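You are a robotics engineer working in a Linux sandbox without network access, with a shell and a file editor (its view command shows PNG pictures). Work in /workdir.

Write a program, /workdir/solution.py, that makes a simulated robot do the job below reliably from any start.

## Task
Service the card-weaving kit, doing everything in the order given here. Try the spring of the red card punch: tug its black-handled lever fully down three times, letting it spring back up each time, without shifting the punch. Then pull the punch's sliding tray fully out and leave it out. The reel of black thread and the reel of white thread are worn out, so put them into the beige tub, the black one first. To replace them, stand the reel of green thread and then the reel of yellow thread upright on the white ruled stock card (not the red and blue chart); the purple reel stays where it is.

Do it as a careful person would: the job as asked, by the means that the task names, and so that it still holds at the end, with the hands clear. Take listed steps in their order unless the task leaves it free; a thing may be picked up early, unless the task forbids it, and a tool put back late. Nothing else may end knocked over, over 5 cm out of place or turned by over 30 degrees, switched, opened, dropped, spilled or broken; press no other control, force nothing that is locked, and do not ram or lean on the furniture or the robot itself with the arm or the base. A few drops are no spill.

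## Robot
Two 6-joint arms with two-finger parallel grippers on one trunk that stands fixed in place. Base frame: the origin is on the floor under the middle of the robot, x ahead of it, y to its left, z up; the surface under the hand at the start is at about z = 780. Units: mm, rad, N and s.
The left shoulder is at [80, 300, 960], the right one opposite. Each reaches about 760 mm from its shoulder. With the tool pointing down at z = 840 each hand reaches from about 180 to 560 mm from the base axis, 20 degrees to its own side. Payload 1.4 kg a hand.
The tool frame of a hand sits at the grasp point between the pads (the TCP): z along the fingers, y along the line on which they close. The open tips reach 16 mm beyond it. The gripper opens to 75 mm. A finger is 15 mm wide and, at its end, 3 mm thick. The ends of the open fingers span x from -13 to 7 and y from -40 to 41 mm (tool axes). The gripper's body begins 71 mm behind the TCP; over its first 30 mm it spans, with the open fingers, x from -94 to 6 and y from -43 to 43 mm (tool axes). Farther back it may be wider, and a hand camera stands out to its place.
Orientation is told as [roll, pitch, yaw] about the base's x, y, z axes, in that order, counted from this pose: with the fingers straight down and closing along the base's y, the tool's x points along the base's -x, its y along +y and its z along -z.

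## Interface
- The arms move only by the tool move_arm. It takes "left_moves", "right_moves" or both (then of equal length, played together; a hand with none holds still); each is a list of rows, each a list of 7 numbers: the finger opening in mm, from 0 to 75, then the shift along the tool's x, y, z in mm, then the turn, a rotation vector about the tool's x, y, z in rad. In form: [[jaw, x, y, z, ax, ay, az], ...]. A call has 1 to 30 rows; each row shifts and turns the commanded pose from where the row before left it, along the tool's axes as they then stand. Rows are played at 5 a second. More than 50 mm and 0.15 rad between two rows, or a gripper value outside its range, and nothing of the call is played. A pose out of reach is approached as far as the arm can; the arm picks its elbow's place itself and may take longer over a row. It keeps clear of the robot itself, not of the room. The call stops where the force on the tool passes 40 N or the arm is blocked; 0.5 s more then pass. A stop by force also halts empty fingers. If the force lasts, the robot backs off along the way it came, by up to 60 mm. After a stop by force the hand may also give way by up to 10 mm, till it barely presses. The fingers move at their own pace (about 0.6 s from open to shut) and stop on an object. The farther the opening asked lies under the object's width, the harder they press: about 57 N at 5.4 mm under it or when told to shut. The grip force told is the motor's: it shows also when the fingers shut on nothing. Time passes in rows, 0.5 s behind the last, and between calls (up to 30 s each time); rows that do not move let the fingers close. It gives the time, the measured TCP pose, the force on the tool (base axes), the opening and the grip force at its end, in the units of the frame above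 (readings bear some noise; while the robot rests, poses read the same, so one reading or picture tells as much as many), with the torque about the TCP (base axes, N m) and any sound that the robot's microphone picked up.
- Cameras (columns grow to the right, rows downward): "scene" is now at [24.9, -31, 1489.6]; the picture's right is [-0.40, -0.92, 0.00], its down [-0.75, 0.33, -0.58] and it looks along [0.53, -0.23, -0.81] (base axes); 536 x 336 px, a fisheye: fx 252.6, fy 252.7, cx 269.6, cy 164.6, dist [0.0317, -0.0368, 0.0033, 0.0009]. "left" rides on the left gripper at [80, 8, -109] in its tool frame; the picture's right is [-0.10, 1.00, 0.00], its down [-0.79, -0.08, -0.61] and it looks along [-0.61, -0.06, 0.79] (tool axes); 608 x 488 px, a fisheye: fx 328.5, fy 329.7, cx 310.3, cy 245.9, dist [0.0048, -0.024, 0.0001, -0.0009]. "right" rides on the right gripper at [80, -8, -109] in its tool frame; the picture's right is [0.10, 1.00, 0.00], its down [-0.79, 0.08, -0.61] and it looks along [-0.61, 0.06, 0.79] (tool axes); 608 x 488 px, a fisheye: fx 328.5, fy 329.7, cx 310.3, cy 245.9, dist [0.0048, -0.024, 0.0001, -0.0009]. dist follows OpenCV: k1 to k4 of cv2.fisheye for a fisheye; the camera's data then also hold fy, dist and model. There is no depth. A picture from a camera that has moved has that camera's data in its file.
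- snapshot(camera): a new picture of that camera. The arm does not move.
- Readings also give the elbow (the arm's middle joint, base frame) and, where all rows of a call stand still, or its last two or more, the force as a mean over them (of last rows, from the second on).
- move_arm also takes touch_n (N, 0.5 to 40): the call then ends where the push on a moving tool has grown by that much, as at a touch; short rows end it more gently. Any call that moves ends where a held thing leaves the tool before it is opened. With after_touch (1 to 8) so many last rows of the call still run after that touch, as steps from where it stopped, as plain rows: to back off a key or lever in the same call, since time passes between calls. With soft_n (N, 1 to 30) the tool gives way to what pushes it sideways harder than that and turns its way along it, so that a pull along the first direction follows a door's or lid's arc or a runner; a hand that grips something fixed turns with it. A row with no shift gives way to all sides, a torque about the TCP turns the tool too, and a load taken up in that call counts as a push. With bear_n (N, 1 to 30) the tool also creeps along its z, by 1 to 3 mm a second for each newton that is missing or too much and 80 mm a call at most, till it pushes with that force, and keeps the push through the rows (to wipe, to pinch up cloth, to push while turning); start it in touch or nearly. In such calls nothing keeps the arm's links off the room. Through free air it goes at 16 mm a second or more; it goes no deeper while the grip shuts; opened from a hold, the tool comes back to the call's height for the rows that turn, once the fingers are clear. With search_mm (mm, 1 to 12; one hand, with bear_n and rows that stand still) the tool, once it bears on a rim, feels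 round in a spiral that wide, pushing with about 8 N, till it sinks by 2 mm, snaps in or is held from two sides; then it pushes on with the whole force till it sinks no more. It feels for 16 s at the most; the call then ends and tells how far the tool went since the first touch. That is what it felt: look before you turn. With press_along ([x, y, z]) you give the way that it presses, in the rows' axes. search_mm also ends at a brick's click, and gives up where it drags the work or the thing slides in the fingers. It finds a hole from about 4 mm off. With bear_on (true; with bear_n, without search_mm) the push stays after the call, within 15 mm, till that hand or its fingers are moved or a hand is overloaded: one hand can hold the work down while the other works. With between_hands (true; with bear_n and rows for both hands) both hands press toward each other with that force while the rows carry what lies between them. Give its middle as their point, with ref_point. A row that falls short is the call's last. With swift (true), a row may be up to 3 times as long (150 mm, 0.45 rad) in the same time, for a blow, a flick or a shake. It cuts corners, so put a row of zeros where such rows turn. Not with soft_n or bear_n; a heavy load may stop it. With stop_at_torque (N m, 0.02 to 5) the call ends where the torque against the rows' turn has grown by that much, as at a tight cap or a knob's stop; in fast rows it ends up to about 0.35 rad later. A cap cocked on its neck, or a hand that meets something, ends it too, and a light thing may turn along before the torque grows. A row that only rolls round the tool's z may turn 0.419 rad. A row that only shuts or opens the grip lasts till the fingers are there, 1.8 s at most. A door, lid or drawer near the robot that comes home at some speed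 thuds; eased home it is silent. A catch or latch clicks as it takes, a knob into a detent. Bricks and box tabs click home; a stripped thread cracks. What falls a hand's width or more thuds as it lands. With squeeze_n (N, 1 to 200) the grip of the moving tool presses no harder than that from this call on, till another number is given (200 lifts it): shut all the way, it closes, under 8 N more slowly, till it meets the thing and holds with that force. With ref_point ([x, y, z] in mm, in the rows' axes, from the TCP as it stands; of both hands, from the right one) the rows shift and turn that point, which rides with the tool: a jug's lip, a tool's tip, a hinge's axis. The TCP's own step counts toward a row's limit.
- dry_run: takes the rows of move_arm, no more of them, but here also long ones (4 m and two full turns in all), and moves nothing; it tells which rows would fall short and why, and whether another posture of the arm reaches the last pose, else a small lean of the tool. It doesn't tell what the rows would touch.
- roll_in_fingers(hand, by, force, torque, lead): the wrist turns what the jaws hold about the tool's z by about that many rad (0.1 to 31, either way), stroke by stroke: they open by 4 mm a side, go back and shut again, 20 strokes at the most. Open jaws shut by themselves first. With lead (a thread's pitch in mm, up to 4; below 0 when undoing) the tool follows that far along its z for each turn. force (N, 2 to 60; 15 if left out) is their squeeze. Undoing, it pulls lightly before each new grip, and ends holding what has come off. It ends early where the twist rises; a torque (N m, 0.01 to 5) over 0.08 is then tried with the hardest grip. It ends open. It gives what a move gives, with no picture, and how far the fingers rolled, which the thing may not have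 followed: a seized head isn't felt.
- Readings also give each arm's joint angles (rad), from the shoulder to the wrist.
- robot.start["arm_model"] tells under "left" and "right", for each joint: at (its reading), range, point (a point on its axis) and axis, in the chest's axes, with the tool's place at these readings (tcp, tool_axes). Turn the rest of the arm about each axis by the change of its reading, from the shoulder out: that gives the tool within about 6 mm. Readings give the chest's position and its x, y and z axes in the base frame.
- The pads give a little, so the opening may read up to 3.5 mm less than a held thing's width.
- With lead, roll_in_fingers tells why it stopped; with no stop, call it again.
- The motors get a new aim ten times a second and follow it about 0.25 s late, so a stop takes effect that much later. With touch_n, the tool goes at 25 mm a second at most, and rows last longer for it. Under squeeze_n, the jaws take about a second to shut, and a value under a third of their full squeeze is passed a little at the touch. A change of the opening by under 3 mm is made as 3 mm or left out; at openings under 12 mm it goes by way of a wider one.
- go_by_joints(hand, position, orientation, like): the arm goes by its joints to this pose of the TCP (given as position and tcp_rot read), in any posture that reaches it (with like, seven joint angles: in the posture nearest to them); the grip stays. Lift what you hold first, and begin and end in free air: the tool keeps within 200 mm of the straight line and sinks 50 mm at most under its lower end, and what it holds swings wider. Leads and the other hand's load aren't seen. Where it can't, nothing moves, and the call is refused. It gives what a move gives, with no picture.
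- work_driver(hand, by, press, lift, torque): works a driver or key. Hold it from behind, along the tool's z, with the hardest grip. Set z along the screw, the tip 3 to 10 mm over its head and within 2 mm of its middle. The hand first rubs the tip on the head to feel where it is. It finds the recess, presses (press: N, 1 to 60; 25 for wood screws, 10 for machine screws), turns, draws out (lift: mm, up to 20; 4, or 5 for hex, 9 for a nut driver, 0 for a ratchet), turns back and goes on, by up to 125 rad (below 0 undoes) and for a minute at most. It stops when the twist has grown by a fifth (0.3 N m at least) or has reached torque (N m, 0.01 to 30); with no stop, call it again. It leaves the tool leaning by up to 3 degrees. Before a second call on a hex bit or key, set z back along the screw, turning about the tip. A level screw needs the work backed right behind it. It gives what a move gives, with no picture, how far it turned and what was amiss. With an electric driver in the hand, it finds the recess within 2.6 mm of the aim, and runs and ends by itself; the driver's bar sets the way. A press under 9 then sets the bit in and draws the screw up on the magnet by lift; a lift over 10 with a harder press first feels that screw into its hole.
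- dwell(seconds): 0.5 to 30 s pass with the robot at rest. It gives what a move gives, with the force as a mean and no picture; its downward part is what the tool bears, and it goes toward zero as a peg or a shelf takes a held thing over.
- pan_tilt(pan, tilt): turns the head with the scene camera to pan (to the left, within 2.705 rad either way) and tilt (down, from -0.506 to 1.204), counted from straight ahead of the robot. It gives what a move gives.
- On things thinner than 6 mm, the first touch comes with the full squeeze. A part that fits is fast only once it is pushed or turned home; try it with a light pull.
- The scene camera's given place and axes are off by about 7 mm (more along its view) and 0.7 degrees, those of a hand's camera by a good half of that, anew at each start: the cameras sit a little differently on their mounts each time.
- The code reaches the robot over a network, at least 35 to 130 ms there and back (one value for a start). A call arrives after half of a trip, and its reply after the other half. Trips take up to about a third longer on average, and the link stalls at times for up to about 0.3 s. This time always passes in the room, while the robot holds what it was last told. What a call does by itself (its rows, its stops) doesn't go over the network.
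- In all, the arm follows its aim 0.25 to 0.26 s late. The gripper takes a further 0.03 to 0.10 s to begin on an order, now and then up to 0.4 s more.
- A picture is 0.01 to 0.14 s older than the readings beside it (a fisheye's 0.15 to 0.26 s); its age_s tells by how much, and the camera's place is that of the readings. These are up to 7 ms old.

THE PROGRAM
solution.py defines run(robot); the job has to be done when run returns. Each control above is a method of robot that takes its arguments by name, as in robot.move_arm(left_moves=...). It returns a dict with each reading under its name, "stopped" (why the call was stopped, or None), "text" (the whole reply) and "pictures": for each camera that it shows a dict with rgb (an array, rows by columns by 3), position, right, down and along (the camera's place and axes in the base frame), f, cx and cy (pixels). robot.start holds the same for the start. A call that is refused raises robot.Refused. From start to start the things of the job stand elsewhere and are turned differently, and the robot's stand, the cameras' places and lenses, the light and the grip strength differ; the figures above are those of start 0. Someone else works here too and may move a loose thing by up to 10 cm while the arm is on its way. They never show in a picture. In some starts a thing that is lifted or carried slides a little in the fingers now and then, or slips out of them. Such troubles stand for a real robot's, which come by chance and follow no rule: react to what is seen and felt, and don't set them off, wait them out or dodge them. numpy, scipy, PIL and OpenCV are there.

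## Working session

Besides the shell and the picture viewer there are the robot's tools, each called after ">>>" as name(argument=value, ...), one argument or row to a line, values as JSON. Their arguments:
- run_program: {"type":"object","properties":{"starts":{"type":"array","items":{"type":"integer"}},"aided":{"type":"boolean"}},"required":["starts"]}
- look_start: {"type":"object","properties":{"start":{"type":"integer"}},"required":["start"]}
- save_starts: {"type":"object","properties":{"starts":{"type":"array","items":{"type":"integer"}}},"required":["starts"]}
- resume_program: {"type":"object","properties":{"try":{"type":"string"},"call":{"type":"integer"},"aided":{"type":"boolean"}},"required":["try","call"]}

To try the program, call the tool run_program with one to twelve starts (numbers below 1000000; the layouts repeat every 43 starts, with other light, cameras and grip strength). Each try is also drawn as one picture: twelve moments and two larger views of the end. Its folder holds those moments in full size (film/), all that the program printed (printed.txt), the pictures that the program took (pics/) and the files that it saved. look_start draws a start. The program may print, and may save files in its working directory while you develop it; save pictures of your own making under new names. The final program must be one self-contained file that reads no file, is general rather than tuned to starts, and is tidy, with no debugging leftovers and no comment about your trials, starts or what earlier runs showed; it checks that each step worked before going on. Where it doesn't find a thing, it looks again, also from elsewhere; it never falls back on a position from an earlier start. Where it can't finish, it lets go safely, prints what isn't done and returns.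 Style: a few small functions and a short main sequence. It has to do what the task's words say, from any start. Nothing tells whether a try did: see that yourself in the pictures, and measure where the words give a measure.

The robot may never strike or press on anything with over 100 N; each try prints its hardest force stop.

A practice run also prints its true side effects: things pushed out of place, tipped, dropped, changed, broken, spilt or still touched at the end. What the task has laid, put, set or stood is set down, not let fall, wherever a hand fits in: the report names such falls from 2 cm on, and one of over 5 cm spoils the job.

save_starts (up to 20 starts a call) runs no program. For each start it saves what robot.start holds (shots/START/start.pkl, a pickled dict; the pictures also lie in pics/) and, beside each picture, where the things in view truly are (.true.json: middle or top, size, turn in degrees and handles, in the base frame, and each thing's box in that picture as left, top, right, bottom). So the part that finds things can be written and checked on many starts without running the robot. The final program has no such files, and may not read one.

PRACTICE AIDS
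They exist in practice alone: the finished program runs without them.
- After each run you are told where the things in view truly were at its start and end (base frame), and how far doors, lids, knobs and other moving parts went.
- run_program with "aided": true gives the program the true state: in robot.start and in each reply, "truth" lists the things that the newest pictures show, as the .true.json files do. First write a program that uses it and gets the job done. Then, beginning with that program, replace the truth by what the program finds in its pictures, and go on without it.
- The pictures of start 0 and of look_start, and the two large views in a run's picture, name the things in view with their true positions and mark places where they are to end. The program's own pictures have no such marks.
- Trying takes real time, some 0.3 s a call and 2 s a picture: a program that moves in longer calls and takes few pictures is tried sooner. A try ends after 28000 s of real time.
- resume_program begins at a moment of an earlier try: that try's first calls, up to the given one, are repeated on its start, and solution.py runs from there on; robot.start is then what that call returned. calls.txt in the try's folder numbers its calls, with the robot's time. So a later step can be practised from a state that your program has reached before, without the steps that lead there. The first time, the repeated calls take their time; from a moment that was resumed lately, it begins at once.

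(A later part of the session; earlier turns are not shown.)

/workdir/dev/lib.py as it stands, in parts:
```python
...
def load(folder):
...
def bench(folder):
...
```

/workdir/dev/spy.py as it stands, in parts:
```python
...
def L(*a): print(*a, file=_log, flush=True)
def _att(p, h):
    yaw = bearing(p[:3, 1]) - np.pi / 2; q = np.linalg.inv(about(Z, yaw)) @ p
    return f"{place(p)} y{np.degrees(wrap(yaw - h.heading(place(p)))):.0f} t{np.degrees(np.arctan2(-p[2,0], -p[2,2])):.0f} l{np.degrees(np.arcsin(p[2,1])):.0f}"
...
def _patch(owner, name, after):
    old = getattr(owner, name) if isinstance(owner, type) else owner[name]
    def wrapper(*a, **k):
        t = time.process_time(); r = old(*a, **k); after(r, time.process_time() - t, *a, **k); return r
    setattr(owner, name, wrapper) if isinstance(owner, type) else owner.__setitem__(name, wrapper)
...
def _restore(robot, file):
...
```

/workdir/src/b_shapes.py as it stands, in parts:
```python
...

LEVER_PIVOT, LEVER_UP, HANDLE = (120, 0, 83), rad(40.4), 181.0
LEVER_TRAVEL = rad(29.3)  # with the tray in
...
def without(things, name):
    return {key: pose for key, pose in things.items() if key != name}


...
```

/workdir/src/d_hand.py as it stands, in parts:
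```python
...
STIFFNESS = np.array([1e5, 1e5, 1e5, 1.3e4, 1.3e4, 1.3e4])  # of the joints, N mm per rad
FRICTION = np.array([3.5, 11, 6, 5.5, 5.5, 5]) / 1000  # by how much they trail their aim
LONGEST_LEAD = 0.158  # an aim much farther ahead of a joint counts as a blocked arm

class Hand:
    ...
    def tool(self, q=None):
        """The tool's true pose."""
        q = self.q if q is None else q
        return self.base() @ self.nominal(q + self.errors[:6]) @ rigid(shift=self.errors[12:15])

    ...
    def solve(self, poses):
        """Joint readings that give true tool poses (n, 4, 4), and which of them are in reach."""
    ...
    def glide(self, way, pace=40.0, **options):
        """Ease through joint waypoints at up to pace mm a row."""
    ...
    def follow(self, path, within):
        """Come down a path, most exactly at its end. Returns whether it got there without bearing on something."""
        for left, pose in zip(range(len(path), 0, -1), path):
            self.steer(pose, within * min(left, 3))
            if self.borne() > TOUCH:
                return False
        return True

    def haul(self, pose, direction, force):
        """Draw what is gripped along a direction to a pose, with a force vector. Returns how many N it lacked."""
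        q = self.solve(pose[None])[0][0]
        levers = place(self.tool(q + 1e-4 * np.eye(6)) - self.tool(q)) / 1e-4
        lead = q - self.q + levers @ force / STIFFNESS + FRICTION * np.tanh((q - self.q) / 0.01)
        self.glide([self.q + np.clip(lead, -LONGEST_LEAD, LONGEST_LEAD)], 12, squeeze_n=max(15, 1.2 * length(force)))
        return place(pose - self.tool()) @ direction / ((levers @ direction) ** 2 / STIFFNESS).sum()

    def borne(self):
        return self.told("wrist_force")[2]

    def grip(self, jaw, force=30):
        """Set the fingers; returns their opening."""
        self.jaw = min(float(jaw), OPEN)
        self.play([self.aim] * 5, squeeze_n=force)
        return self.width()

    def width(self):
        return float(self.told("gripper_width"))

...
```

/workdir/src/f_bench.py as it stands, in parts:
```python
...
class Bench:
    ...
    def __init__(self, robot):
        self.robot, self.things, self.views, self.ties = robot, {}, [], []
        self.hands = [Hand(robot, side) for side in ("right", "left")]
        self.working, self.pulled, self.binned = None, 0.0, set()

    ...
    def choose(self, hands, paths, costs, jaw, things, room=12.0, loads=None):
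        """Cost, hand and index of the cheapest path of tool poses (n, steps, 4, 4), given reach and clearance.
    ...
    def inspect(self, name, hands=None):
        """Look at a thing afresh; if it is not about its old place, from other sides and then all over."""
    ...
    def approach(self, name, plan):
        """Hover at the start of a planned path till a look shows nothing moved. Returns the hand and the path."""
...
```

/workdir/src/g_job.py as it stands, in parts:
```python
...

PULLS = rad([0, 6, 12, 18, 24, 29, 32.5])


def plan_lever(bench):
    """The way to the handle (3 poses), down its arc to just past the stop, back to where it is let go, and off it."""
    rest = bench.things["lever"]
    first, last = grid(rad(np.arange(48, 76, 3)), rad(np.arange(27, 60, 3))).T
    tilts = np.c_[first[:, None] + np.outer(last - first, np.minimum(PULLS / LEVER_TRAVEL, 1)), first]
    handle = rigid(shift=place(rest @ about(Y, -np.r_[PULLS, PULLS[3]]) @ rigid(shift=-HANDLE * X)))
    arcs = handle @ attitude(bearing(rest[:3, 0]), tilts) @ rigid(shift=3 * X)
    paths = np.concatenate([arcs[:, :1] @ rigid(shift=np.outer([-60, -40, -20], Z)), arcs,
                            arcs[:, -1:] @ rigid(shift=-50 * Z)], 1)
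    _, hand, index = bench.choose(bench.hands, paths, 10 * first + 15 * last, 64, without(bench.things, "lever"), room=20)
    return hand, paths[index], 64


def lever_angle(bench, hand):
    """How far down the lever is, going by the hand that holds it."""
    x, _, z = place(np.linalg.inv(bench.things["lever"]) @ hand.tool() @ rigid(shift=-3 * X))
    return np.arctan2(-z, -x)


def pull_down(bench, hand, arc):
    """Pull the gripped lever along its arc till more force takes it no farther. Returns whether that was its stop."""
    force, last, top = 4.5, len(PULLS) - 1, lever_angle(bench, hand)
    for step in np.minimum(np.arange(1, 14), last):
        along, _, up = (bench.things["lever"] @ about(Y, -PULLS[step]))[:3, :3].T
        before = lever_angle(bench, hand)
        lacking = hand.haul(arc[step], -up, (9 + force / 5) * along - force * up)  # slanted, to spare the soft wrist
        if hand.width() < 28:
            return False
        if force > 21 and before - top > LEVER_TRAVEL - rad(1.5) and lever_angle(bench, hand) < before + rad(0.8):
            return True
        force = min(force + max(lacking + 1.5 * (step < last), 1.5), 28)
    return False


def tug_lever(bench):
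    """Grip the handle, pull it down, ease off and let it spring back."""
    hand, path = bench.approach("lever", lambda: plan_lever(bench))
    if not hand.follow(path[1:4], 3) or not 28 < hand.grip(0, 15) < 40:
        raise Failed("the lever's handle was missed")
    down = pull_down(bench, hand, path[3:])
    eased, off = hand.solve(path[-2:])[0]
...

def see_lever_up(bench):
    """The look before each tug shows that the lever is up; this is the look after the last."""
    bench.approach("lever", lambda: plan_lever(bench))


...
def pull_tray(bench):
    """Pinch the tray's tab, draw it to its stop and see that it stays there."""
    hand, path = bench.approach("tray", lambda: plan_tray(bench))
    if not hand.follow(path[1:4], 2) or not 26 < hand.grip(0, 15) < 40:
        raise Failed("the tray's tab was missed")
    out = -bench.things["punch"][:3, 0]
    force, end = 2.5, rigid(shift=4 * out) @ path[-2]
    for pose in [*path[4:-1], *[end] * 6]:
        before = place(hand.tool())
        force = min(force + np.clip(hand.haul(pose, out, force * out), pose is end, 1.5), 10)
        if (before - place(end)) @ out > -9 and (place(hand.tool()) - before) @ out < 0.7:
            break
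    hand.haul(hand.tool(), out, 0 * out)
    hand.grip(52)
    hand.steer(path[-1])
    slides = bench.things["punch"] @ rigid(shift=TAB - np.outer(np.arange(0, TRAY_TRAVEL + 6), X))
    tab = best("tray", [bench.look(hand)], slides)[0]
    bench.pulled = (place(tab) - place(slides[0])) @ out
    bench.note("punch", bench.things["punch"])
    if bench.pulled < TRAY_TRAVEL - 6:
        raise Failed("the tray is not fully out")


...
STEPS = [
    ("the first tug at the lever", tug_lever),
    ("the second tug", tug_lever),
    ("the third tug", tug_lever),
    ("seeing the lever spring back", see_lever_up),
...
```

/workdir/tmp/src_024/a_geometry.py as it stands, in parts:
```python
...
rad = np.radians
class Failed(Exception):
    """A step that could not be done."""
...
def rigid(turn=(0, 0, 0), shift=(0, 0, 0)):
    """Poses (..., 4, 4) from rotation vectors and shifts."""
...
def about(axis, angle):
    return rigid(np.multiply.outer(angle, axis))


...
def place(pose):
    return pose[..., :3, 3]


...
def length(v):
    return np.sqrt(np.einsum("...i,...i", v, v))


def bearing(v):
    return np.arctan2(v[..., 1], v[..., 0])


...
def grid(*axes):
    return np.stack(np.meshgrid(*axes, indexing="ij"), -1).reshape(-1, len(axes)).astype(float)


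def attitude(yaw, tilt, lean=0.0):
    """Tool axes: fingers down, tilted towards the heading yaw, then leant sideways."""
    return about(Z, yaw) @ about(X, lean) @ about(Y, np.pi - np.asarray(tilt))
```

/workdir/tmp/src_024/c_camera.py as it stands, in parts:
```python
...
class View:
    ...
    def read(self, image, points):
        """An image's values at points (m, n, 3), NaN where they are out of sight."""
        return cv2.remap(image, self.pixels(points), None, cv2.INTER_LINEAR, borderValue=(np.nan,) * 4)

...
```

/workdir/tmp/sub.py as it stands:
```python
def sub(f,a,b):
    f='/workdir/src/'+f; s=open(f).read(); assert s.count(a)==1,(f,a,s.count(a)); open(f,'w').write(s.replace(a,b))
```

```bash
cd /workdir && sed -n 69,262p runs/025_start4/log.txt | grep -v "view \|fit " | cut -c1-170 | head -130
```

```text
#61 98s tug_lever>approach>travel r n9 [ 503.7 -427.8 1018.2] y-29 t48 l-0 F[-5.4  0.5 -2.2] w75.0 g0.1
#62 100s tug_lever>approach>grip r n5 [ 504.2 -430.4 1019. ] y-29 t48 l-0 F[-3.7  0.7 -1.9] w64.0 g0.0
#63 101s tug_lever>approach>steer r n3 [ 507.7 -425.8 1017.3] y-30 t48 l-0 F[-8.9  0.6 -3.1] w64.0 g0.0
#65 picture 19 right tug_lever>approach>refresh>look>view
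   update lever True
#66 104s tug_lever>follow>steer r n4 [ 522.2 -432.  1005.5] y-30 t48 l0 F[-7.7  1.9 -2. ] w64.0 g0.0
#67 106s tug_lever>follow>steer r n4 [ 532.2 -445.2  992.4] y-28 t48 l-0 F[-3.5  0.3  0.7] w64.0 g0.0
#68 107s tug_lever>follow>steer r n4 [ 542.2 -454.6  976.7] y-28 t48 l-0 F[-5.   1.4 -1.7] w64.0 g0.1
#69 111s tug_lever>grip r n5 [ 542.3 -458.   977.2] y-28 t48 l-1 F[0.4 0.3 2.5] w34.2 g14.6
#70 113s tug_lever>pull_down>haul r n7 [ 541.9 -456.8  973.1] y-28 t47 l-0 F[-3.8  2.2  8.3] w34.2 g13.9
#71 115s tug_lever>pull_down>haul r n5 [ 532.  -447.1  950.1] y-29 t41 l-0 F[-7.   2.4  9. ] w34.2 g14.8
#72 116s tug_lever>pull_down>haul r n4 [ 527.4 -443.1  934.8] y-29 t38 l-1 F[-4.1  1.8 11.2] w34.2 g15.6
#73 118s tug_lever>pull_down>haul r n4 [ 523.4 -440.   917.2] y-29 t34 l-1 F[-7.9  3.4 11.1] w34.2 g19.9
#74 119s tug_lever>pull_down>haul r n4 [ 520.9 -437.8  902.6] y-29 t30 l-1 F[-7.8  3.7 14.5] w33.9 g25.3
#75 120s tug_lever>pull_down>haul r n4 [ 518.7 -436.5  887.5] y-29 t29 l-1 F[-4.3  3.4 17.2] w34.0 g25.3
#76 122s tug_lever>pull_down>haul r n3 [ 519.  -436.3  887.8] y-29 t29 l-1 F[-6.3  4.5 15.2] w33.9 g30.5
#77 124s tug_lever r n14 [ 536.1 -447.1  900.6] y-30 t37 l1 F[-1.1  0.4  3.8] w29.3 g11.8 STOP stopped in row 4 (right hand): the held thing left the tool; the commanded 
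#79 127s recover>grip r n5 [ 534.7 -449.9  901.6] y-30 t37 l1 F[ 0.5 -0.9  3.7] w45.2 g0.1
#80 129s recover>withdraw>steer r n4 [ 516.4 -434.5  891.4] y-31 t36 l-0 F[ 6.1 -0.8  0.1] w45.4 g0.1
#81 130s recover>withdraw>steer r n5 [ 512.7 -426.6  921.7] y-32 t41 l1 F[ 6.  -1.5  0.3] w45.4 g0.1
#82 132s recover>withdraw>steer r n4 [ 505.8 -416.9  933.4] y-33 t44 l2 F[ 6.5 -1.5  0.2] w45.4 g0.2
#83 133s recover>withdraw>steer r n4 [ 495.6 -405.9  943.8] y-34 t46 l1 F[ 4.8 -0.2  0. ] w45.4 g0.0
#84 135s recover>withdraw>steer r n4 [ 484.3 -394.6  952.9] y-35 t49 l1 F[ 2.8 -2.   0.3] w45.4 g0.0
   plan_lever [] right [ 511.3 -423.9 1018.2] y-30 t48 l0 .. [ 542.7 -455.7  978.1] y-28 t48 l0 .. [ 495.8 -408.2  963.2] y-31 t48 l0 0.2s
#85 136s tug_lever>approach>travel r n4 [ 507.  -420.5 1005.7] y-30 t45 l-1 F[-1.8  1.2 -0.6] w45.4 g0.1
#86 138s tug_lever>approach>grip r n5 [ 507.6 -418.3 1006.3] y-30 t45 l-1 F[-4.4  0.6 -2.9] w64.3 g0.1
#87 140s tug_lever>approach>steer r n4 [ 512.6 -423.7 1012. ] y-30 t47 l-1 F[ 5.2 -0.2  1.7] w64.3 g0.1
#88 141s tug_lever>approach>steer r n3 [ 511.3 -424.1 1018.4] y-30 t48 l0 F[3.8 0.8 1.6] w64.3 g0.0
#90 picture 20 right tug_lever>approach>refresh>look>view
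   update lever True
#91 144s tug_lever>follow>steer r n4 [ 520.2 -434.8 1014.9] y-29 t49 l1 F[-1.   1.1  1. ] w64.3 g0.0
#92 145s tug_lever>follow>steer r n3 [ 520.6 -434.5 1002.8] y-29 t48 l-0 F[-4.1  0.5 -0.5] w64.3 g0.1
#93 147s tug_lever>follow>steer r n4 [ 528.1 -444.2  988.2] y-28 t47 l-1 F[-5.3  1.1 -1.5] w64.3 g0.1
#94 148s tug_lever>follow>steer r n4 [ 542.2 -456.   978.1] y-28 t48 l0 F[-6.8  2.4 -0.8] w64.3 g0.0
#95 152s tug_lever>grip r n5 [ 544.6 -458.5  979.6] y-27 t49 l-0 F[-2.4  1.   0.4] w34.0 g13.8
#96 155s tug_lever>pull_down>haul r n9 [ 536.1 -450.9  960.4] y-28 t44 l-0 F[-7.   1.9  8.2] w34.2 g14.1
#97 156s tug_lever>pull_down>haul r n4 [ 531.7 -447.6  948.3] y-28 t41 l-0 F[-6.9  1.9  8.8] w34.2 g14.5
#98 158s tug_lever>pull_down>haul r n4 [ 527.3 -442.4  931.7] y-29 t37 l-1 F[-3.8  1.7 10.7] w34.2 g14.9
#99 160s tug_lever>pull_down>haul r n4 [ 523.7 -439.1  914.3] y-29 t33 l-1 F[-6.   2.3 12.3] w34.2 g15.4
#100 161s tug_lever>pull_down>haul r n4 [ 521.6 -438.1  898.1] y-29 t30 l-1 F[-7.8  2.6 13.3] w34.0 g20.1
#101 162s tug_lever>pull_down>haul r n3 [ 520.4 -436.9  888.6] y-29 t30 l-1 F[-1.3  2.  14.9] w33.9 g19.6
#102 163s tug_lever>pull_down>haul r n3 [ 519.9 -436.8  887.3] y-29 t30 l-1 F[-6.3  2.5 15. ] w33.9 g24.9
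#103 165s tug_lever>pull_down>haul r n3 [ 520.  -436.8  886.5] y-29 t30 l-1 F[-4.9  3.5 15.2] w33.9 g25.2
#104 166s tug_lever>pull_down>haul r n3 [ 519.6 -436.7  884.8] y-29 t30 l-1 F[ 1.   1.3 17.5] w33.9 g25.4
#105 167s tug_lever>pull_down>haul r n3 [ 519.8 -436.5  884.4] y-29 t30 l-1 F[-1.4  3.3 18.2] w33.7 g30.1
#106 171s tug_lever r n14 [ 529.2 -441.4  906.5] y-29 t46 l1 F[11.4 -7.4 -5.7] w29.0 g13.6 MOVED card punch [-14.  12.   0.]
#107 173s tug_lever>grip r n5 [ 529.1 -445.7  905. ] y-29 t46 l1 F[-0.5  0.7 -1.1] w64.0 g0.1
#108 175s tug_lever r n7 [ 490.8 -402.8  946.9] y-33 t46 l1 F[ 4.7 -0.7 -0.5] w64.0 g0.1
== state 108
   plan_lever [] right [ 511.  -424.3 1018.2] y-30 t48 l0 .. [ 542.3 -456.   978.1] y-27 t48 l0 .. [ 495.5 -408.6  963.2] y-31 t48 l0 0.2s
#109 177s tug_lever>approach>travel r n4 [ 502.3 -420.9 1005.2] y-32 t47 l2 F[-4.9  0.7 -1.6] w64.0 g0.1
#110 178s tug_lever>approach>grip r n5 [ 502.8 -418.8 1005.2] y-32 t47 l2 F[-3.6  0.5 -1.8] w64.0 g0.1
#111 180s tug_lever>approach>steer r n4 [ 511.7 -422.7 1018. ] y-30 t48 l0 F[-7.1  1.3 -3.1] w64.0 g0.0
#113 picture 21 right tug_lever>approach>refresh>look>view
   update lever True
#114 183s tug_lever>follow>steer r n4 [ 517.6 -435.2 1004. ] y-29 t47 l-1 F[-3.2  3.  -0.8] w64.0 g0.0
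#115 184s tug_lever>follow>steer r n4 [ 532.6 -444.8  992.4] y-28 t48 l-0 F[-0.9  1.3 -0.3] w64.0 g0.0
#116 186s tug_lever>follow>steer r n4 [ 540.5 -454.7  976.2] y-27 t48 l-0 F[-6.4  2.1 -1.2] w64.0 g0.3
#117 190s tug_lever>grip r n5 [ 540.9 -457.8  978.1] y-28 t48 l-1 F[-4.1  2.2  0.6] w34.2 g9.0
#118 192s tug_lever>pull_down>haul r n7 [ 539.6 -457.2  965.5] y-27 t45 l-1 F[-8.   2.2  5.3] w34.4 g10.2
#119 193s tug_lever>pull_down>haul r n5 [ 533.2 -451.3  949.5] y-28 t42 l-1 F[-2.9  0.5  8.5] w34.4 g10.4
#120 195s tug_lever>pull_down>haul r n4 [ 528.6 -446.6  935.8] y-28 t38 l-1 F[-6.2  0.8  9.6] w34.3 g14.7
#121 196s tug_lever>pull_down>haul r n4 [ 523.8 -443.1  918.9] y-28 t34 l-1 F[-8.1  2.3 12.3] w34.3 g20.5
#122 198s tug_lever>pull_down>haul r n4 [ 520.9 -440.7  902.6] y-28 t30 l-1 F[-7.1  2.7 15.4] w34.2 g25.0
#123 199s tug_lever>pull_down>haul r n4 [ 519.1 -439.3  891.5] y-28 t30 l-1 F[-5.6  2.8 17.9] w34.0 g30.1
#124 200s tug_lever>pull_down>haul r n3 [ 518.9 -438.9  888.5] y-28 t30 l-1 F[-5.   3.5 16.6] w34.0 g29.8
#125 201s tug_lever>pull_down>haul r n3 [ 518.7 -438.8  887.5] y-28 t29 l-1 F[-8.1  2.6 17.2] w34.0 g29.8
#126 205s tug_lever r n15 [ 535.6 -447.9  921. ] y-29 t49 l2 F[10.1 -6.7 -5.6] w32.1 g11.2
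#127 207s tug_lever>grip r n5 [ 534.9 -451.9  919.7] y-29 t49 l2 F[-0.7 -0.2  0.5] w63.7 g0.0
#128 209s tug_lever r n7 [ 497.6 -410.   957.9] y-32 t50 l2 F[ 3.9 -1.2 -0.3] w63.7 g0.1
== state 128
   plan_lever [] right [ 511.  -424.3 1018.2] y-30 t48 l0 .. [ 542.3 -456.   978.1] y-27 t48 l0 .. [ 495.5 -408.6  963.2] y-31 t48 l0 0.2s
#129 211s tug_lever>approach>travel r n4 [ 506.4 -421.5 1019.5] y-31 t49 l0 F[-1.6  1.4 -1.1] w63.7 g0.0
#130 212s tug_lever>approach>grip r n5 [ 507.2 -419.3 1019.9] y-31 t49 l0 F[-3.   0.9 -1.1] w63.7 g0.1
#131 214s tug_lever>approach>steer r n3 [ 510.  -423.9 1019.4] y-30 t48 l-0 F[-4.5  1.4 -2.3] w63.7 g0.1
#133 picture 22 right tug_lever>approach>refresh>look>view
   update lever True
#134 217s tug_lever>follow>steer r n4 [ 518.8 -435.6 1004. ] y-29 t47 l-0 F[-5.1  1.3 -0.9] w63.7 g0.1
#135 218s tug_lever>follow>steer r n4 [ 533.6 -445.9  992.7] y-28 t48 l1 F[-2.2  2.1  0.9] w63.7 g0.1
#136 220s tug_lever>follow>steer r n4 [ 539.3 -455.9  976. ] y-27 t48 l-0 F[-3.9  1.5 -1.4] w63.7 g0.1
#137 221s tug_lever>follow>steer r n3 [ 541.8 -456.5  976.8] y-27 t48 l-0 F[-7.5  2.2 -1.6] w63.7 g0.1
#138 225s tug_lever>grip r n5 [ 542.5 -459.3  978.9] y-27 t48 l-0 F[-3.3  0.7  1.4] w34.2 g13.7
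#139 227s tug_lever>pull_down>haul r n7 [ 538.  -454.8  967.9] y-28 t46 l0 F[-3.2 -0.2  5.3] w34.2 g14.2
#140 228s tug_lever>pull_down>haul r n5 [ 534.3 -452.   956.6] y-28 t43 l-0 F[-4.8  0.6  7.2] w34.2 g14.8
#141 230s tug_lever>pull_down>haul r n5 [ 527.3 -446.3  937.9] y-28 t39 l-1 F[-5.1  1.4 10.8] w34.3 g15.3
#142 232s tug_lever>pull_down>haul r n4 [ 522.5 -441.7  920.6] y-28 t35 l-1 F[-5.8  2.7 14. ] w34.2 g19.9
#143 233s tug_lever>pull_down>haul r n4 [ 519.1 -439.4  904.5] y-28 t31 l-1 F[-5.5  2.9 16.1] w34.2 g24.7
#144 234s tug_lever>pull_down>haul r n4 [ 516.9 -437.8  889.4] y-29 t30 l-1 F[-3.9  3.6 20.1] w34.2 g30.3
#145 236s tug_lever>pull_down>haul r n3 [ 516.9 -437.8  889.4] y-29 t30 l-1 F[-4.   2.4 19.6] w34.0 g31.0
#146 239s tug_lever r n15 [ 530.3 -443.6  920.8] y-30 t49 l2 F[12.4 -6.3 -2. ] w31.4 g12.1 MOVED card punch [-2.  1.  0.]
#147 242s tug_lever>grip r n5 [ 530.1 -447.1  918.5] y-30 t49 l2 F[1.2 0.3 0.7] w64.3 g0.0
#148 244s tug_lever r n7 [ 494.3 -407.7  962.1] y-31 t48 l-0 F[ 6.4 -0.8  1.5] w64.3 g0.0
== state 148
   plan_lever [] right [ 510.6 -424.6 1018.2] y-30 t48 l0 .. [ 541.9 -456.4  978.1] y-27 t48 l0 .. [ 495.1 -408.9  963.2] y-31 t48 l0 0.2s
#149 246s see_lever_up>approach>travel r n4 [ 505.9 -422.4 1020.4] y-30 t48 l0 F[-7.   0.6 -4.2] w64.3 g0.0
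#150 247s see_lever_up>approach>grip r n5 [ 506.9 -420.2 1021.1] y-30 t49 l0 F[-4.6  0.9 -2.3] w64.3 g0.1
#151 248s see_lever_up>approach>steer r n3 [ 511.2 -423.4 1019.7] y-30 t48 l-0 F[-4.9  0.4 -2.5] w64.3 g0.0
#153 picture 23 right see_lever_up>approach>refresh>look>view
   update lever True
== state 153
   plan_tray [] right [ 514.  -433.1  861.4] y-29 t49 l0 .. [ 531.7 -451.   819.4] y-28 t49 l0 .. [ 447.6 -365.7  864.8] y-36 t45 l0 0.7s
#154 253s pull_tray>approach>travel r n8 [ 506.5 -427.3  863.2] y-29 t49 l-0 F[-4.4  3.2  3.3] w64.3 g0.1
#155 256s pull_tray>approach>grip r n5 [ 507.4 -426.5  863.9] y-29 t49 l-0 F[-6.1  2.4  1.3] w52.2 g0.1
#156 257s pull_tray>approach>steer r n3 [ 506.5 -427.6  863.2] y-29 t48 l-1 F[-15.7   5.4   4.2] w51.9 g0.1
#157 258s pull_tray>approach>steer r n3 [ 511.6 -428.1  863.3] y-29 t49 l-1 F[-19.    8.9   6.7] w51.9 g0.0 MOVED card punch [3. 2. 1.]
#159 picture 24 right pull_tray>approach>refresh>look>view
   update tray False
#160 263s pull_tray>approach>inspect>view_point>travel r n13 [ 462.7 -500.4  988.1] y46 t20 l-0 F[-7.2  4.2 -3.8] w52.4 g0.0
#162 picture 25 right pull_tray>approach>inspect>refresh>look>view
   plan_tray [] right [ 504.4 -417.1  861.4] y-31 t49 l0 .. [ 521.9 -435.3  819.4] y-30 t49 l0 .. [ 438.7 -349.1  864.8] y-39 t45 l0 0.6s
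#163 269s pull_tray>approach>travel r n13 [ 496.7 -415.2  862.9] y-31 t48 l-0 F[-2.2  0.7  2.8] w52.4 g0.1
#164 271s pull_tray>approach>grip r n5 [ 497.8 -416.7  863.7] y-31 t49 l-0 F[-2.9 -1.1  0.5] w52.4 g0.1
#165 272s pull_tray>approach>steer r n3 [ 505.6 -417.7  863.2] y-31 t49 l0 F[-2.9 -0.5  1.1] w52.4 g0.0
#167 picture 26 right pull_tray>approach>refresh>look>view
   update tray True
#168 275s pull_tray>follow>steer r n4 [ 508.2 -422.4  845.7] y-31 t49 l-0 F[-4.1  1.3  1. ] w52.4 g0.0
#169 277s pull_tray>follow>steer r n4 [ 514.7 -430.9  835.5] y-30 t49 l0 F[-2.7  1.8  2.1] w52.4 g0.1
#170 278s pull_tray>follow>steer r n4 [ 520.5 -436.5  817.8] y-29 t49 l-0 F[-6.9  1.5  1.3] w52.4 g0.1
#171 281s pull_tray>grip r n5 [ 521.  -435.6  817.7] y-29 t49 l0 F[-2.1  0.5  1.1] w35.8 g15.8
#172 283s pull_tray>haul r n6 [ 503.9 -414.8  818.4] y-31 t48 l0 F[ 5.  -2.3 -0.5] w35.8 g16.1
#173 284s pull_tray>haul r n4 [ 488.  -402.6  818.3] y-32 t47 l0 F[ 3.4 -0.6 -0.2] w35.8 g15.5
#174 286s pull_tray>haul r n4 [ 473.5 -388.6  817.6] y-33 t46 l-0 F[ 3.4 -0.6 -0.3] w35.8 g15.2
#175 287s pull_tray>haul r n4 [ 460.4 -374.8  817.9] y-35 t45 l-0 F[ 3.9 -1.   0.4] w35.7 g14.8
#176 289s pull_tray>haul r n4 [ 446.  -360.5  818. ] y-37 t45 l-0 F[ 2.  -1.2 -0.8] w35.7 g15.1
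#177 290s pull_tray>haul r n4 [ 437.6 -350.9  818.7] y-38 t45 l-0 F[ 9.6 -5.   0.1] w35.8 g15.1
#178 292s pull_tray>haul r n3 [ 436.9 -350.6  818.9] y-39 t45 l0 F[11.7 -4.6 -1.5] w35.8 g15.5
#179 293s pull_tray>haul r n3 [ 436.7 -349.9  818.3] y-39 t46 l0 F[ 9.1 -6.4 -1.4] w35.8 g15.7
#180 294s pull_tray>haul r n5 [ 437.  -351.5  818.6] y-39 t46 l0 F[ 4.1 -1.3 -0.2] w35.8 g15.9
#181 296s pull_tray>grip r n5 [ 436.6 -350.7  818.3] y-39 t46 l0 F[ 3.1 -0.3 -1.9] w51.8 g0.0
#182 298s pull_tray>steer r n6 [ 431.5 -349.2  861. ] y-39 t45 l-1 F[ 0.3 -1.3 -2.7] w51.8 g0.0
```

```bash
cd /workdir && cat > tmp/e.py <<'E'
exec(open('/workdir/tmp/sub.py').read())
f='/workdir/src/g_job.py'; s=open(f).read()
a=s.index('def plan_lever('); b=s.index('def see_lever_up(')
s=s[:a]+'''def plan_lever(bench):
    """The way to the handle (3 poses), down its arc to just past the stop, and off it where it is let go."""
    rest = bench.things["lever"]
    first, last = grid(rad(np.arange(48, 76, 3)), rad(np.arange(27, 60, 3))).T
    tilts = first[:, None] + np.outer(last - first, np.minimum(PULLS / LEVER_TRAVEL, 1))
    handle = rigid(shift=place(rest @ about(Y, -PULLS) @ rigid(shift=-HANDLE * X)))
    arcs = handle @ attitude(bearing(rest[:3, 0]), tilts) @ rigid(shift=3 * X)
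    paths = np.concatenate([arcs[:, :1] @ rigid(shift=np.outer([-60, -40, -20], Z)), arcs,
                            arcs[:, 3:4] @ rigid(shift=-50 * Z)], 1)
    _, hand, index = bench.choose(bench.hands, paths, 10 * first + 15 * last, 64, without(bench.things, "lever"), room=20)
    return hand, paths[index], 64


def lever_angle(bench, hand):
    """How far down the lever is, going by the hand that holds it."""
    x, _, z = place(np.linalg.inv(bench.things["lever"]) @ hand.tool() @ rigid(shift=-3 * X))
    return np.arctan2(-z, -x)


def pull_down(bench, hand, arc):
    """Pull the gripped lever along its arc till more force takes it no farther. Returns whether that was its stop."""
    force, last, top = 4.5, len(PULLS) - 1, lever_angle(bench, hand)
    for _ in range(20):
        before = lever_angle(bench, hand)
        step = min(np.searchsorted(PULLS, before + rad(3)), last)
        along, _, up = (bench.things["lever"] @ about(Y, -PULLS[step]))[:3, :3].T
        thrust = (9 + force / 5) * (along @ arc[step, :3, 0] < 0)  # towards the pivot, where that spares the soft wrist
        lacking = hand.haul(arc[step], -up, thrust * along - force * up)
        if hand.width() < 28:
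            return False
        if force > 21 and before - top > LEVER_TRAVEL - rad(1.5) and lever_angle(bench, hand) < before + rad(0.8):
            return True
        force = min(force + max(lacking + 1.5 * (step < last), 1.5), 28)
    return False


def tug_lever(bench, count):
    """Grip the handle, pull it down, ease off and let it spring back."""
    if bench.tugs >= count:
        return
    hand, path = bench.approach("lever", lambda: plan_lever(bench))
    if not hand.follow(path[1:4], 3) or not 28 < hand.grip(0, 15) < 40:
        raise Failed("the lever's handle was missed")
    bench.tugs += pull_down(bench, hand, path[3:])
    way = hand.solve(path[3:])[0]
    hand.glide(way[[5, 4, 3]], 12)
    hand.grip(64)
    hand.glide(way[-1:], 12)
    if bench.tugs < count:
        raise Failed("the lever did not go fully down")


'''+s[b:]
s=s.replace('lever", tug_lever),','lever", tug_lever, 1),').replace('second tug", tug_lever)','second tug", tug_lever, 2)').replace('third tug", tug_lever)','third tug", tug_lever, 3)')
s=s.replace('''    hand, path = bench.approach("tray"''','''    bench.inspect("punch")
    hand, path = bench.approach("tray"''')
open(f,'w').write(s)
sub('f_bench.py','self.working, self.pulled, self.binned = None, 0.0, set()','self.working, self.tugs, self.pulled, self.binned = None, 0, 0.0, set()')
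sub('d_hand.py','''        lead = q - self.q + levers @ force / STIFFNESS + FRICTION * np.tanh((q - self.q) / 0.01)
        self.glide([self.q + np.clip(lead, -LONGEST_LEAD, LONGEST_LEAD)], 12, squeeze_n=max(15, 1.2 * length(force)))
''','''        strain = levers @ force / STIFFNESS + FRICTION * np.tanh((q - self.q) / 0.01)
        leads = strain + np.linspace(0.2, 1, 9)[:, None] * (q - self.q)
        share = max(np.flatnonzero(np.abs(leads).max(1) < LONGEST_LEAD), default=0)
        lead = np.clip(leads[share], -LONGEST_LEAD, LONGEST_LEAD)
        self.glide([self.q + lead], 12, squeeze_n=max(15, 1.2 * length(force)))
''')
E
python3 tmp/e.py; cat > tmp/x.py <<'E'
_S['verbose']=1
def _run(robot):
    b = _restore(robot, '/workdir/runs/025_start24/state59.pkl'); b.tugs=0
    h,p,j=plan_lever(b); [L(_att(x,h), h.solve(x[None])[0][0]*1000) for x in p]
    tug_lever(b,1); tug_lever(b,2)
E
dev/build.sh tmp/x.py; sed -n 55,62p runs/025_start24/calls.txt
```

```text
55 79.7 s dwell
56 79.8 s snapshot
57 82.3 s move_arm
58 83.4 s dwell
59 83.5 s snapshot
60 97.5 s move_arm
61 99.3 s move_arm
62 100.5 s move_arm
```

>>> resume_program(
  try="025_start24",
  call=59,
  aided=true,
)

```text
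start 24: the program ran to its end; ended at 111 s after 16 calls; force stops 0; side effects: punch lever is still touched; picture: runs/026_start24/film.png
truly, at the start (base frame, mm): card punch lever middle [767.0, 60.0, 932.0], turned to -0.0 degrees (shut 0.0, open 36.0); card punch tray middle [759.0, 60.0, 801.0], slid to 0.0 (shut 0.0, open 120.0); thread spool middle [690.0, -154.0, 805.0], turned -90.0 degrees; waste tub middle [700.0, -418.0, 828.0], turned -2.0 degrees; thread spool middle [690.0, -186.0, 805.0], turned -90.0 degrees; thread spool middle [501.0, 82.0, 801.0], turned 134.0 degrees; pasteboard stock card middle [543.0, -139.0, 780.0], turned 140.0 degrees; thread spool middle [516.0, -355.0, 801.0], turned -166.0 degrees; ink pad middle [570.0, 450.0, 788.0], turned -90.0 degrees; thread spool middle [580.0, -470.0, 801.0], turned -90.0 degrees; sponge middle [700.0, 300.0, 796.0]; bead dish middle [690.0, -170.0, 796.0], turned -90.0 degrees; rubber stamp middle [730.0, 470.0, 819.0], turned -90.0 degrees; threading chart middle [833.0, -280.0, 780.0], its own corners [[777.0, -190.0, 780.0], [771.0, -365.0, 780.0], [889.0, -370.0, 780.0], [895.0, -194.0, 780.0]], 100% lying open
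truly, at the end (base frame, mm): card punch lever middle [766.0, 60.0, 931.0], turned to 1.3 degrees (shut 0.0, open 36.0); card punch tray middle [759.0, 60.0, 801.0], slid to 0.0 (shut 0.0, open 120.0); thread spool middle [690.0, -154.0, 805.0], turned -90.0 degrees; waste tub middle [700.0, -418.0, 828.0], turned -2.0 degrees; thread spool middle [690.0, -186.0, 805.0], turned -90.0 degrees; thread spool middle [501.0, 82.0, 801.0], turned 134.0 degrees; pasteboard stock card middle [543.0, -139.0, 780.0], turned 140.0 degrees; thread spool middle [516.0, -355.0, 801.0], turned -166.0 degrees; card punch middle [730.0, 60.0, 827.0], turned -90.0 degrees; card punch ram middle [829.0, 60.0, 839.0], slid to 0.3 (shut 0.0, open 10.0); bead dish middle [690.0, -170.0, 796.0], turned -90.0 degrees; sponge middle [700.0, 300.0, 796.0]; lace bobbin bag middle [879.0, -133.0, 789.0], turned -90.0 degrees; pliers middle [942.0, 253.0, 788.0], turned 10.0 degrees; thread spool middle [580.0, -470.0, 801.0], turned -90.0 degrees; drop spindle middle [970.0, -121.0, 796.0], turned -13.0 degrees
truly, parts that move: card punch lever turns from 0 (shut) to 36 (open) degrees: -0 at the start, -0 to 5.6 on the way, 1.3 at the end; card punch tray slides from 0 (shut) to 120 (open) mm: 0 at the start, 0 to 0 on the way, 0 at the end; bead box lid turns from 0 (shut) to 170 (open) degrees: -0 at the start, -0 to -0 on the way, -0 at the end; card punch ram slides from 0 (shut) to 10 (open) mm: -0 at the start, -0 to 1.5 on the way, 0.3 at the end
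er
    t = time.process_time(); r = old(*a, **k); after(r, time.process_time() - t, *a, **k); return r
                                 ~~~^^^^^^^^^
  File "solution.py", line 412, in play
    raise Failed(f"the {self.side} arm stopped: {self.reading['stopped']}")
<run_path>.Failed: the left arm stopped: stopped in row 4 (left hand): the arm was blocked; the commanded pose is now the measured one

calls 75 pictures 1 cpu 1
```

```bash
cd /workdir && cut -c1-170 runs/026_start24/log.txt | grep -v "File\|\^" | head -60; python3 - <<'E'
import pickle,numpy as np
d=pickle.load(open('/workdir/shots/24/start.pkl','rb')); print(np.round(d['arm_model']['left']['range'],2).tolist(), np.round(d['arm_model']['left']['point']).tolist(), np.round(d['arm_model']['left']['axis'],2).tolist())
E
```

```text
   plan_lever [] left [663.4  55.5 996. ] y21 t72 l0 .. [720.5  54.6 977.5] y20 t72 l0 .. [646.1  55.8 952.2] y22 t63 l0 0.1s
[663.4  55.5 996. ] y21 t72 l0 [ 474.5  784.2 1157.3   29.4 2012.2  138.4]
[682.5  55.2 989.8] y21 t72 l0 [ 458.6  872.2 1026.    70.1 1997.3  132.2]
[701.5  54.9 983.6] y20 t72 l0 [ 443.6  973.4  864.9  127.6 1983.3  126.5]
[720.5  54.6 977.5] y20 t72 l0 [ 429.5 1104.1  640.9  218.8 1970.1  121.1]
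[708.8  54.8 962.5] y20 t69 l0 [ 434.3 1066.3  727.8  228.  1966.1  145.7]
[698.8  55.  946.4] y20 t66 l0 [ 437.6 1050.2  778.7  250.9 1959.5  169.5]
[690.6  55.1 929.3] y20 t63 l0 [ 439.4 1051.8  801.4  283.8 1950.2  192.1]
[684.1  55.2 911.5] y21 t60 l0 [ 439.6 1070.   797.1  326.2 1938.3  213.1]
[680.2  55.2 896.3] y21 t57 l0 [ 438.4 1098.5  771.1  370.  1926.5  229.2]
[678.4  55.3 885.4] y21 t57 l0 [ 439.6 1096.9  815.7  330.1 1926.8  230.9]
[646.1  55.8 952.2] y22 t63 l0 [ 475.2  815.7 1145.   184.1 1981.   211.8]
   plan_lever [] left [663.4  55.5 996. ] y21 t72 l0 .. [720.5  54.6 977.5] y20 t72 l0 .. [646.1  55.8 952.2] y22 t63 l0 0.1s
#60 88s _run>tug_lever>approach>travel l n15 [661.8  56.5 997.5] y21 t72 l0 F[-4.3  3.2 -2.2] w75.0 g0.0
      lag [  3.5   7.2   0.3 -15.6   5.2   5.4] T[ 0.4  0.7 -0.6]
#61 90s _run>tug_lever>approach>grip l n5 [ 664.6   58.6 1000.8] y21 t72 l0 F[-1.1  0.8  1.5] w63.1 g0.0
      lag [ 3.5  7.2  2.3 -3.6  5.2  5.4] T[ 0.5  0.6 -0.2]
#62 91s _run>tug_lever>approach>steer l n3 [664.2  56.2 997.7] y21 t72 l-0 F[ 0.3 -0.1  0.4] w63.1 g0.0
      lag [ 4.4  6.5  9.5 -9.2  1.5  0.7] T[ 1.1  0.8 -0.4]
#64 picture 1 left _run>tug_lever>approach>refresh>look>view
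   view 16 ties 0 0.4s
   update lever True
#65 94s _run>tug_lever>follow>steer l n4 [680.3  48.6 989. ] y21 t73 l-0 F[-7.5  4.3 -0.4] w63.1 g0.1
      lag [-5.9  8.  -3.9  9.1 -4.6 -4.4] T[-0.8 -0.4  0.5]
#66 95s _run>tug_lever>follow>steer l n4 [701.3  55.5 983. ] y20 t72 l0 F[-11.3   5.4  -1.2] w63.1 g0.1
      lag [-4.2 10.2 -8.4  8.5 -5.8 -3.4] T[-0.2 -1.   0.3]
#67 97s _run>tug_lever>follow>steer l n4 [721.4  53.3 983.6] y20 t72 l-0 F[-10.9   5.    0.3] w63.1 g0.0
      lag [ -4.6   3.4  24.5 -11.6  -8.2  -3.6] T[-0.2 -0.5  0.6]
#68 98s _run>tug_lever>follow>steer l n3 [720.3  53.1 972.5] y19 t72 l-0 F[-3.   0.   0.6] w63.1 g0.2
      lag [-3.9  3.6  8.4  0.3 -1.6 -3.9] T[ 0.3 -0.1  0.5]
#69 99s _run>tug_lever>follow>steer l n3 [720.5  53.7 974.3] y19 t72 l0 F[-6.7  2.6 -0.3] w63.1 g0.0
      lag [-3.2 -0.3  7.3  0.2  1.  -4.2] T[ 0.1 -0.8  0. ]
#70 100s _run>tug_lever>follow>steer l n3 [721.1  55.  975.4] y19 t72 l0 F[-6.7  2.1 -1.3] w63.1 g0.1
      lag [-0.6 -7.1 17.2 -8.9  3.6 -4.4] T[-0.4 -0.4 -0.5]
#71 104s _run>tug_lever>grip l n5 [719.9  54.1 974.1] y20 t72 l0 F[ 0.8 -0.7  1.4] w33.9 g17.5
      lag [-2.6 -0.1 -0.8  1.1  2.6 -4.4] T[-2.3 -0.7 -1.8]
#72 106s _run>tug_lever>pull_down>haul l n7 [714.2  52.  969.3] y20 t71 l-0 F[4.  0.6 2. ] w33.9 g18.2
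      lag [  9.3   4.   44.5 109.2 -10.6  18.5] T[ 1.  -1.9 -0.6]
#73 108s _run>tug_lever>pull_down>haul l n5 [708.9  53.6 961.7] y20 t69 l-0 F[ 4.3 -0.1  4.1] w33.9 g17.7
      lag [  8.8  29.8  44.7 144.5 -21.9  15.7] T[ 0.4 -2.3 -0.8]
#74 109s _run>tug_lever>pull_down>haul l n4 [707.2  54.3 958.9] y20 t69 l-0 F[ 6.3 -1.5  8. ] w33.9 g17.2
      lag [ 11.7  52.6  54.7 148.  -28.6   5.4] T[-1.  -1.5 -1.5]
#75 111s _run>tug_lever>pull_down>haul l n4 [714.9  54.1 971.1] y20 t72 l-1 F[ 6.1 -1.8 -0.4] w33.9 g17.7 STOP stopped in row 4 (left hand): the arm was blocked; the comm
Traceback (most recent call last):
<run_path>.Failed: the left arm stopped: stopped in row 4 (left hand): the arm was blocked; the commanded pose is now the measured one

[[-2.58, 3.02], [-1.54, 2.06], [0.0, 0.0], [0.03, 3.05], [-1.54, 1.54], [0.03, 3.11], [-2.06, 2.06]] [[60.0, 300.0, -41.0], [80.0, 300.0, 0.0], [80.0, 300.0, 0.0], [198.0, 300.0, 236.0], [441.0, 300.0, 170.0], [479.0, 300.0, 95.0], [439.0, 300.0, 60.0]] [[0.0, 0.0, -1.0], [0.0, 1.0, 0.0], [0.0, 0.0, 0.0], [0.0, 1.0, 0.0], [0.0, 1.0, 0.0], [1.0, -0.0, -0.01], [0.01, -0.01, 1.0]]
```

```bash
cd /workdir && cat > tmp/e.py <<'E'
exec(open('/workdir/tmp/sub.py').read())
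f='/workdir/src/g_job.py'; s=open(f).read()
a=s.index('def plan_lever('); b=s.index('def lever_angle(')
s=s[:a]+'''def plan_lever(bench):
    """The way to the handle (3 poses), down its arc to just past the stop, and off it where it is let go.

    The fingers point as steeply as the reach allows, since the wrist is too soft for much force across them.
    """
    rest, options = bench.things["lever"], []
    handle = rigid(shift=place(rest @ about(Y, -PULLS) @ rigid(shift=-HANDLE * X)))
    tilts = rad(np.arange(48, 86))[:, None] - 0.7 * PULLS
    arcs = handle @ attitude(bearing(rest[:3, 0]), tilts) @ rigid(shift=3 * X)
    for hand in bench.hands:
        q, reached = hand.solve(arcs.reshape(-1, 4, 4))
        reached = (reached & (q[:, 2] > hand.limits[2, 0] + 0.05)).reshape(tilts.shape)
        if reached.any(0).all():
            options.append((reached.argmax(0).sum() + length(place(rest) - hand.points[0]) / 100, hand, reached.argmax(0)))
    if not options:
        raise Failed("the lever is out of reach")
    _, hand, least = min(options, key=lambda option: option[0])
    arc = arcs[least, np.arange(len(PULLS))]
    return hand, np.vstack([arc[0] @ rigid(shift=np.outer([-60, -40, -20], Z)), arc, arc[3:4] @ rigid(shift=-50 * Z)]), 64


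'''+s[b:]
open(f,'w').write(s)
sub('g_job.py','''        thrust = (9 + force / 5) * (along @ arc[step, :3, 0] < 0)  # towards the pivot, where that spares the soft wrist
        lacking = hand.haul(arc[step], -up, thrust * along - force * up)
''','''        slanted = np.outer(THRUSTS, along) - force * up
        bend = np.abs(slanted @ hand.levers(hand.q)[3] / STIFFNESS[3])
        lacking = hand.haul(arc[step], -up, slanted[(np.maximum(bend, 0.06) + 0.0015 * THRUSTS).argmin()])
''')
sub('g_job.py','''PULLS = rad([0, 6, 12, 18, 24, 29, 32.5])
''','''PULLS = rad([0, 6, 12, 18, 24, 29, 32.5])
THRUSTS = np.arange(23.0)  # forces towards the pivot, which take load off the wrist
''')
f='/workdir/src/d_hand.py'; s=open(f).read()
a=s.index('    def haul('); b=s.index('    def borne(')
s=s[:a]+'''    def levers(self, q):
        """How the tool's place changes with each joint."""
        return place(self.tool(q + 1e-4 * np.eye(6)) - self.tool(q)) / 1e-4

    def haul(self, pose, direction, force):
        """Draw what is gripped along a direction to a pose, with a force vector. Returns how many N it lacked."""
        q = self.solve(pose[None])[0][0]
        levers = self.levers(self.q)
        strain = levers @ force / STIFFNESS + FRICTION * np.tanh((q - self.q) / 0.01)
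        leads = strain + np.linspace(0.1, 1, 10)[:, None] * (q - self.q)
        lead = leads[max(np.flatnonzero(np.abs(leads).max(1) < LONGEST_LEAD), default=0)]
        lead /= max(1, np.abs(lead).max() / LONGEST_LEAD)
        self.glide([self.q + lead], 12, squeeze_n=max(15, 1.1 * length(force)))
        return place(pose - self.tool()) @ direction / ((levers @ direction) ** 2 / STIFFNESS).sum()

'''+s[b:]
open(f,'w').write(s)
sub('d_hand.py','LONGEST_LEAD = 0.158','LONGEST_LEAD = 0.163')
sub('b_shapes.py','rad(40.4), 181.0','rad(40.4), 184.0')
E
python3 tmp/e.py; cat >> tmp/x.py <<'E'
_patch(Hand,'haul',lambda r,t,h,p,d,f: L(f"      force {f@d:.1f} of {length(f):.1f} lacking {r:.1f} angle {np.degrees(lever_angle(_S['bench'],h)):.1f} true {[x.get('turned_to',x.get('angle')) for x in h.reading.get('truth',()) if 'lever' in x['name']]}"))
E
dev/build.sh tmp/x.py; python3 - <<'E'
import json,glob
for t in json.load(open(glob.glob('/workdir/shots/24/pics/*scene.true.json')[0]))['things']:
    if 'lever' in t['name']: print(t)
E
```

```text
{'name': 'card punch lever', 'centre': [767.0, 60.0, 932.0], 'handles': [[737.0, 60.0, 969.0]], 'moves': 'turns', 'axis': [0.0, -1.0, 0.0], 'pivot': [850.0, 60.0, 863.0], 'now': -0.0, 'shut_open': [0.0, 36.0], 'box': [143, 218, 157, 227]}
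```

>>> resume_program(
  try="025_start24",
  call=59,
  aided=true,
)

```text
start 24: the program ran to its end; ended at 108 s after 12 calls; force stops 0; side effects: punch lever is still touched; picture: runs/027_start24/film.png
truly, at the start (base frame, mm): card punch lever middle [767.0, 60.0, 932.0], turned to -0.0 degrees (shut 0.0, open 36.0); card punch tray middle [759.0, 60.0, 801.0], slid to 0.0 (shut 0.0, open 120.0); thread spool middle [690.0, -154.0, 805.0], turned -90.0 degrees; waste tub middle [700.0, -418.0, 828.0], turned -2.0 degrees; thread spool middle [690.0, -186.0, 805.0], turned -90.0 degrees; thread spool middle [501.0, 82.0, 801.0], turned 134.0 degrees; pasteboard stock card middle [543.0, -139.0, 780.0], turned 140.0 degrees; thread spool middle [516.0, -355.0, 801.0], turned -166.0 degrees; ink pad middle [570.0, 450.0, 788.0], turned -90.0 degrees; thread spool middle [580.0, -470.0, 801.0], turned -90.0 degrees; sponge middle [700.0, 300.0, 796.0]; bead dish middle [690.0, -170.0, 796.0], turned -90.0 degrees; rubber stamp middle [730.0, 470.0, 819.0], turned -90.0 degrees; threading chart middle [833.0, -280.0, 780.0], its own corners [[777.0, -190.0, 780.0], [771.0, -365.0, 780.0], [889.0, -370.0, 780.0], [895.0, -194.0, 780.0]], 100% lying open
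truly, at the end (base frame, mm): card punch lever middle [764.0, 60.0, 929.0], turned to 2.3 degrees (shut 0.0, open 36.0); card punch tray middle [759.0, 60.0, 801.0], slid to 0.0 (shut 0.0, open 120.0); thread spool middle [690.0, -154.0, 805.0], turned -90.0 degrees; waste tub middle [700.0, -418.0, 828.0], turned -2.0 degrees; thread spool middle [690.0, -186.0, 805.0], turned -90.0 degrees; thread spool middle [501.0, 82.0, 801.0], turned 134.0 degrees; pasteboard stock card middle [543.0, -139.0, 780.0], turned 140.0 degrees; thread spool middle [516.0, -355.0, 801.0], turned -166.0 degrees; card punch middle [730.0, 60.0, 827.0], turned -90.0 degrees; card punch ram middle [829.0, 60.0, 839.0], slid to 0.6 (shut 0.0, open 10.0); bead dish middle [690.0, -170.0, 796.0], turned -90.0 degrees; sponge middle [700.0, 300.0, 796.0]; lace bobbin bag middle [879.0, -133.0, 789.0], turned -90.0 degrees; pliers middle [942.0, 253.0, 788.0], turned 10.0 degrees; thread spool middle [580.0, -470.0, 801.0], turned -90.0 degrees; drop spindle middle [970.0, -121.0, 796.0], turned -13.0 degrees
truly, parts that move: card punch lever turns from 0 (shut) to 36 (open) degrees: -0 at the start, -0 to 3 on the way, 2.3 at the end; card punch tray slides from 0 (shut) to 120 (open) mm: 0 at the start, 0 to 0 on the way, 0 at the end; card punch ram slides from 0 (shut) to 10 (open) mm: -0 at the start, -0 to 0.8 on the way, 0.6 at the end
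r
    t = time.process_time(); r = old(*a, **k); after(r, time.process_time() - t, *a, **k); return r
                                 ~~~^^^^^^^^^
  File "solution.py", line 412, in play
    raise Failed(f"the {self.side} arm stopped: {self.reading['stopped']}")
<run_path>.Failed: the left arm stopped: stopped in row 10 (left hand): the arm was blocked; the commanded pose is now the measured one

calls 71 pictures 1 cpu 1
```

```bash
cd /workdir && cut -c1-150 $(ls -d runs/* | tail -1)/log.txt | grep -v "File\|\^" | sed 's/_run>tug_lever>//' | awk 'NR<13 || /haul|force|grip|tug_lever l|lag/' | sed -n '2,12p;20,90p'
```

```text
[ 661.7   55.5 1000. ] y21 t70 l0 [ 473.   789.3 1102.6  116.8 2005.   154.2]
[680.5  55.2 993.1] y21 t70 l0 [ 457.4  879.9  969.2  156.9 1990.5  147.5]
[699.3  54.9 986.3] y20 t70 l0 [ 442.7  985.9  801.2  216.2 1977.   141.3]
[718.1  54.7 979.4] y20 t70 l0 [ 428.8 1132.   549.   320.2 1964.2  135.6]
[706.2  54.8 964.2] y20 t65 l0 [ 430.6 1147.4  505.1  445.7 1949.7  173.5]
[696.   55.  947.9] y20 t62 l0 [ 433.4 1122.8  575.2  459.6 1940.6  196.9]
[687.5  55.1 930.6] y20 t57 l0 [ 433.2 1160.6  516.8  556.6 1923.3  224.3]
[681.   55.2 912.5] y21 t55 l0 [ 434.4 1152.2  579.1  542.7 1914.6  238.9]
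[677.1  55.3 897. ] y21 t53 l0 [ 433.1 1189.6  538.5  590.2 1902.   253.2]
[675.1  55.3 886. ] y21 t51 l0 [ 432.1 1217.6  511.1  615.2 1894.2  260.9]
[645.4  55.8 957.5] y22 t57 l0 [ 465.9  873.3  951.9  416.3 1949.9  245. ]
#68 101s grip l n5 [718.6  52.8 972.5] y20 t69 l0 F[-4.9  2.2 -0.5] w33.9 g17.1
      lag [-1.8 -8.2 16.3 -8.8 -4.1 -8.2] T[-0.9 -1.7  0.8]
#69 103s pull_down>haul l n7 [714.3  49.3 970.8] y20 t68 l-0 F[ 4.3 -1.1  2.7] w33.9 g16.5
      lag [  8.7  15.9  14.5 119.2 -14.6  12.8] T[ 0.9 -2.2 -0.2]
      force 4.5 of 4.5 lacking 1.2 angle 2.7 true [None]
#70 104s pull_down>haul l n4 [710.5  52.1 964.1] y20 t66 l0 F[-0.6  1.4  2.8] w33.9 g16.9
      lag [  9.3  24.7  40.2 111.7 -19.2   3.5] T[-0.9 -0.7 -1.7]
      force 7.2 of 7.2 lacking 0.3 angle 5.2 true [None]
#71 108s pull_down>haul l n10 [712.7  56.9 964.9] y20 t66 l-0 F[10.  -4.4  2.3] w33.9 g25.7 STOP stopped in row 10 (left hand): the arm
    lacking = hand.haul(arc[step], -up, slanted[(np.maximum(bend, 0.06) + 0.0015 * THRUSTS).argmin()])
    self.glide([self.q + lead], 12, squeeze_n=max(15, 1.1 * length(force)))
```

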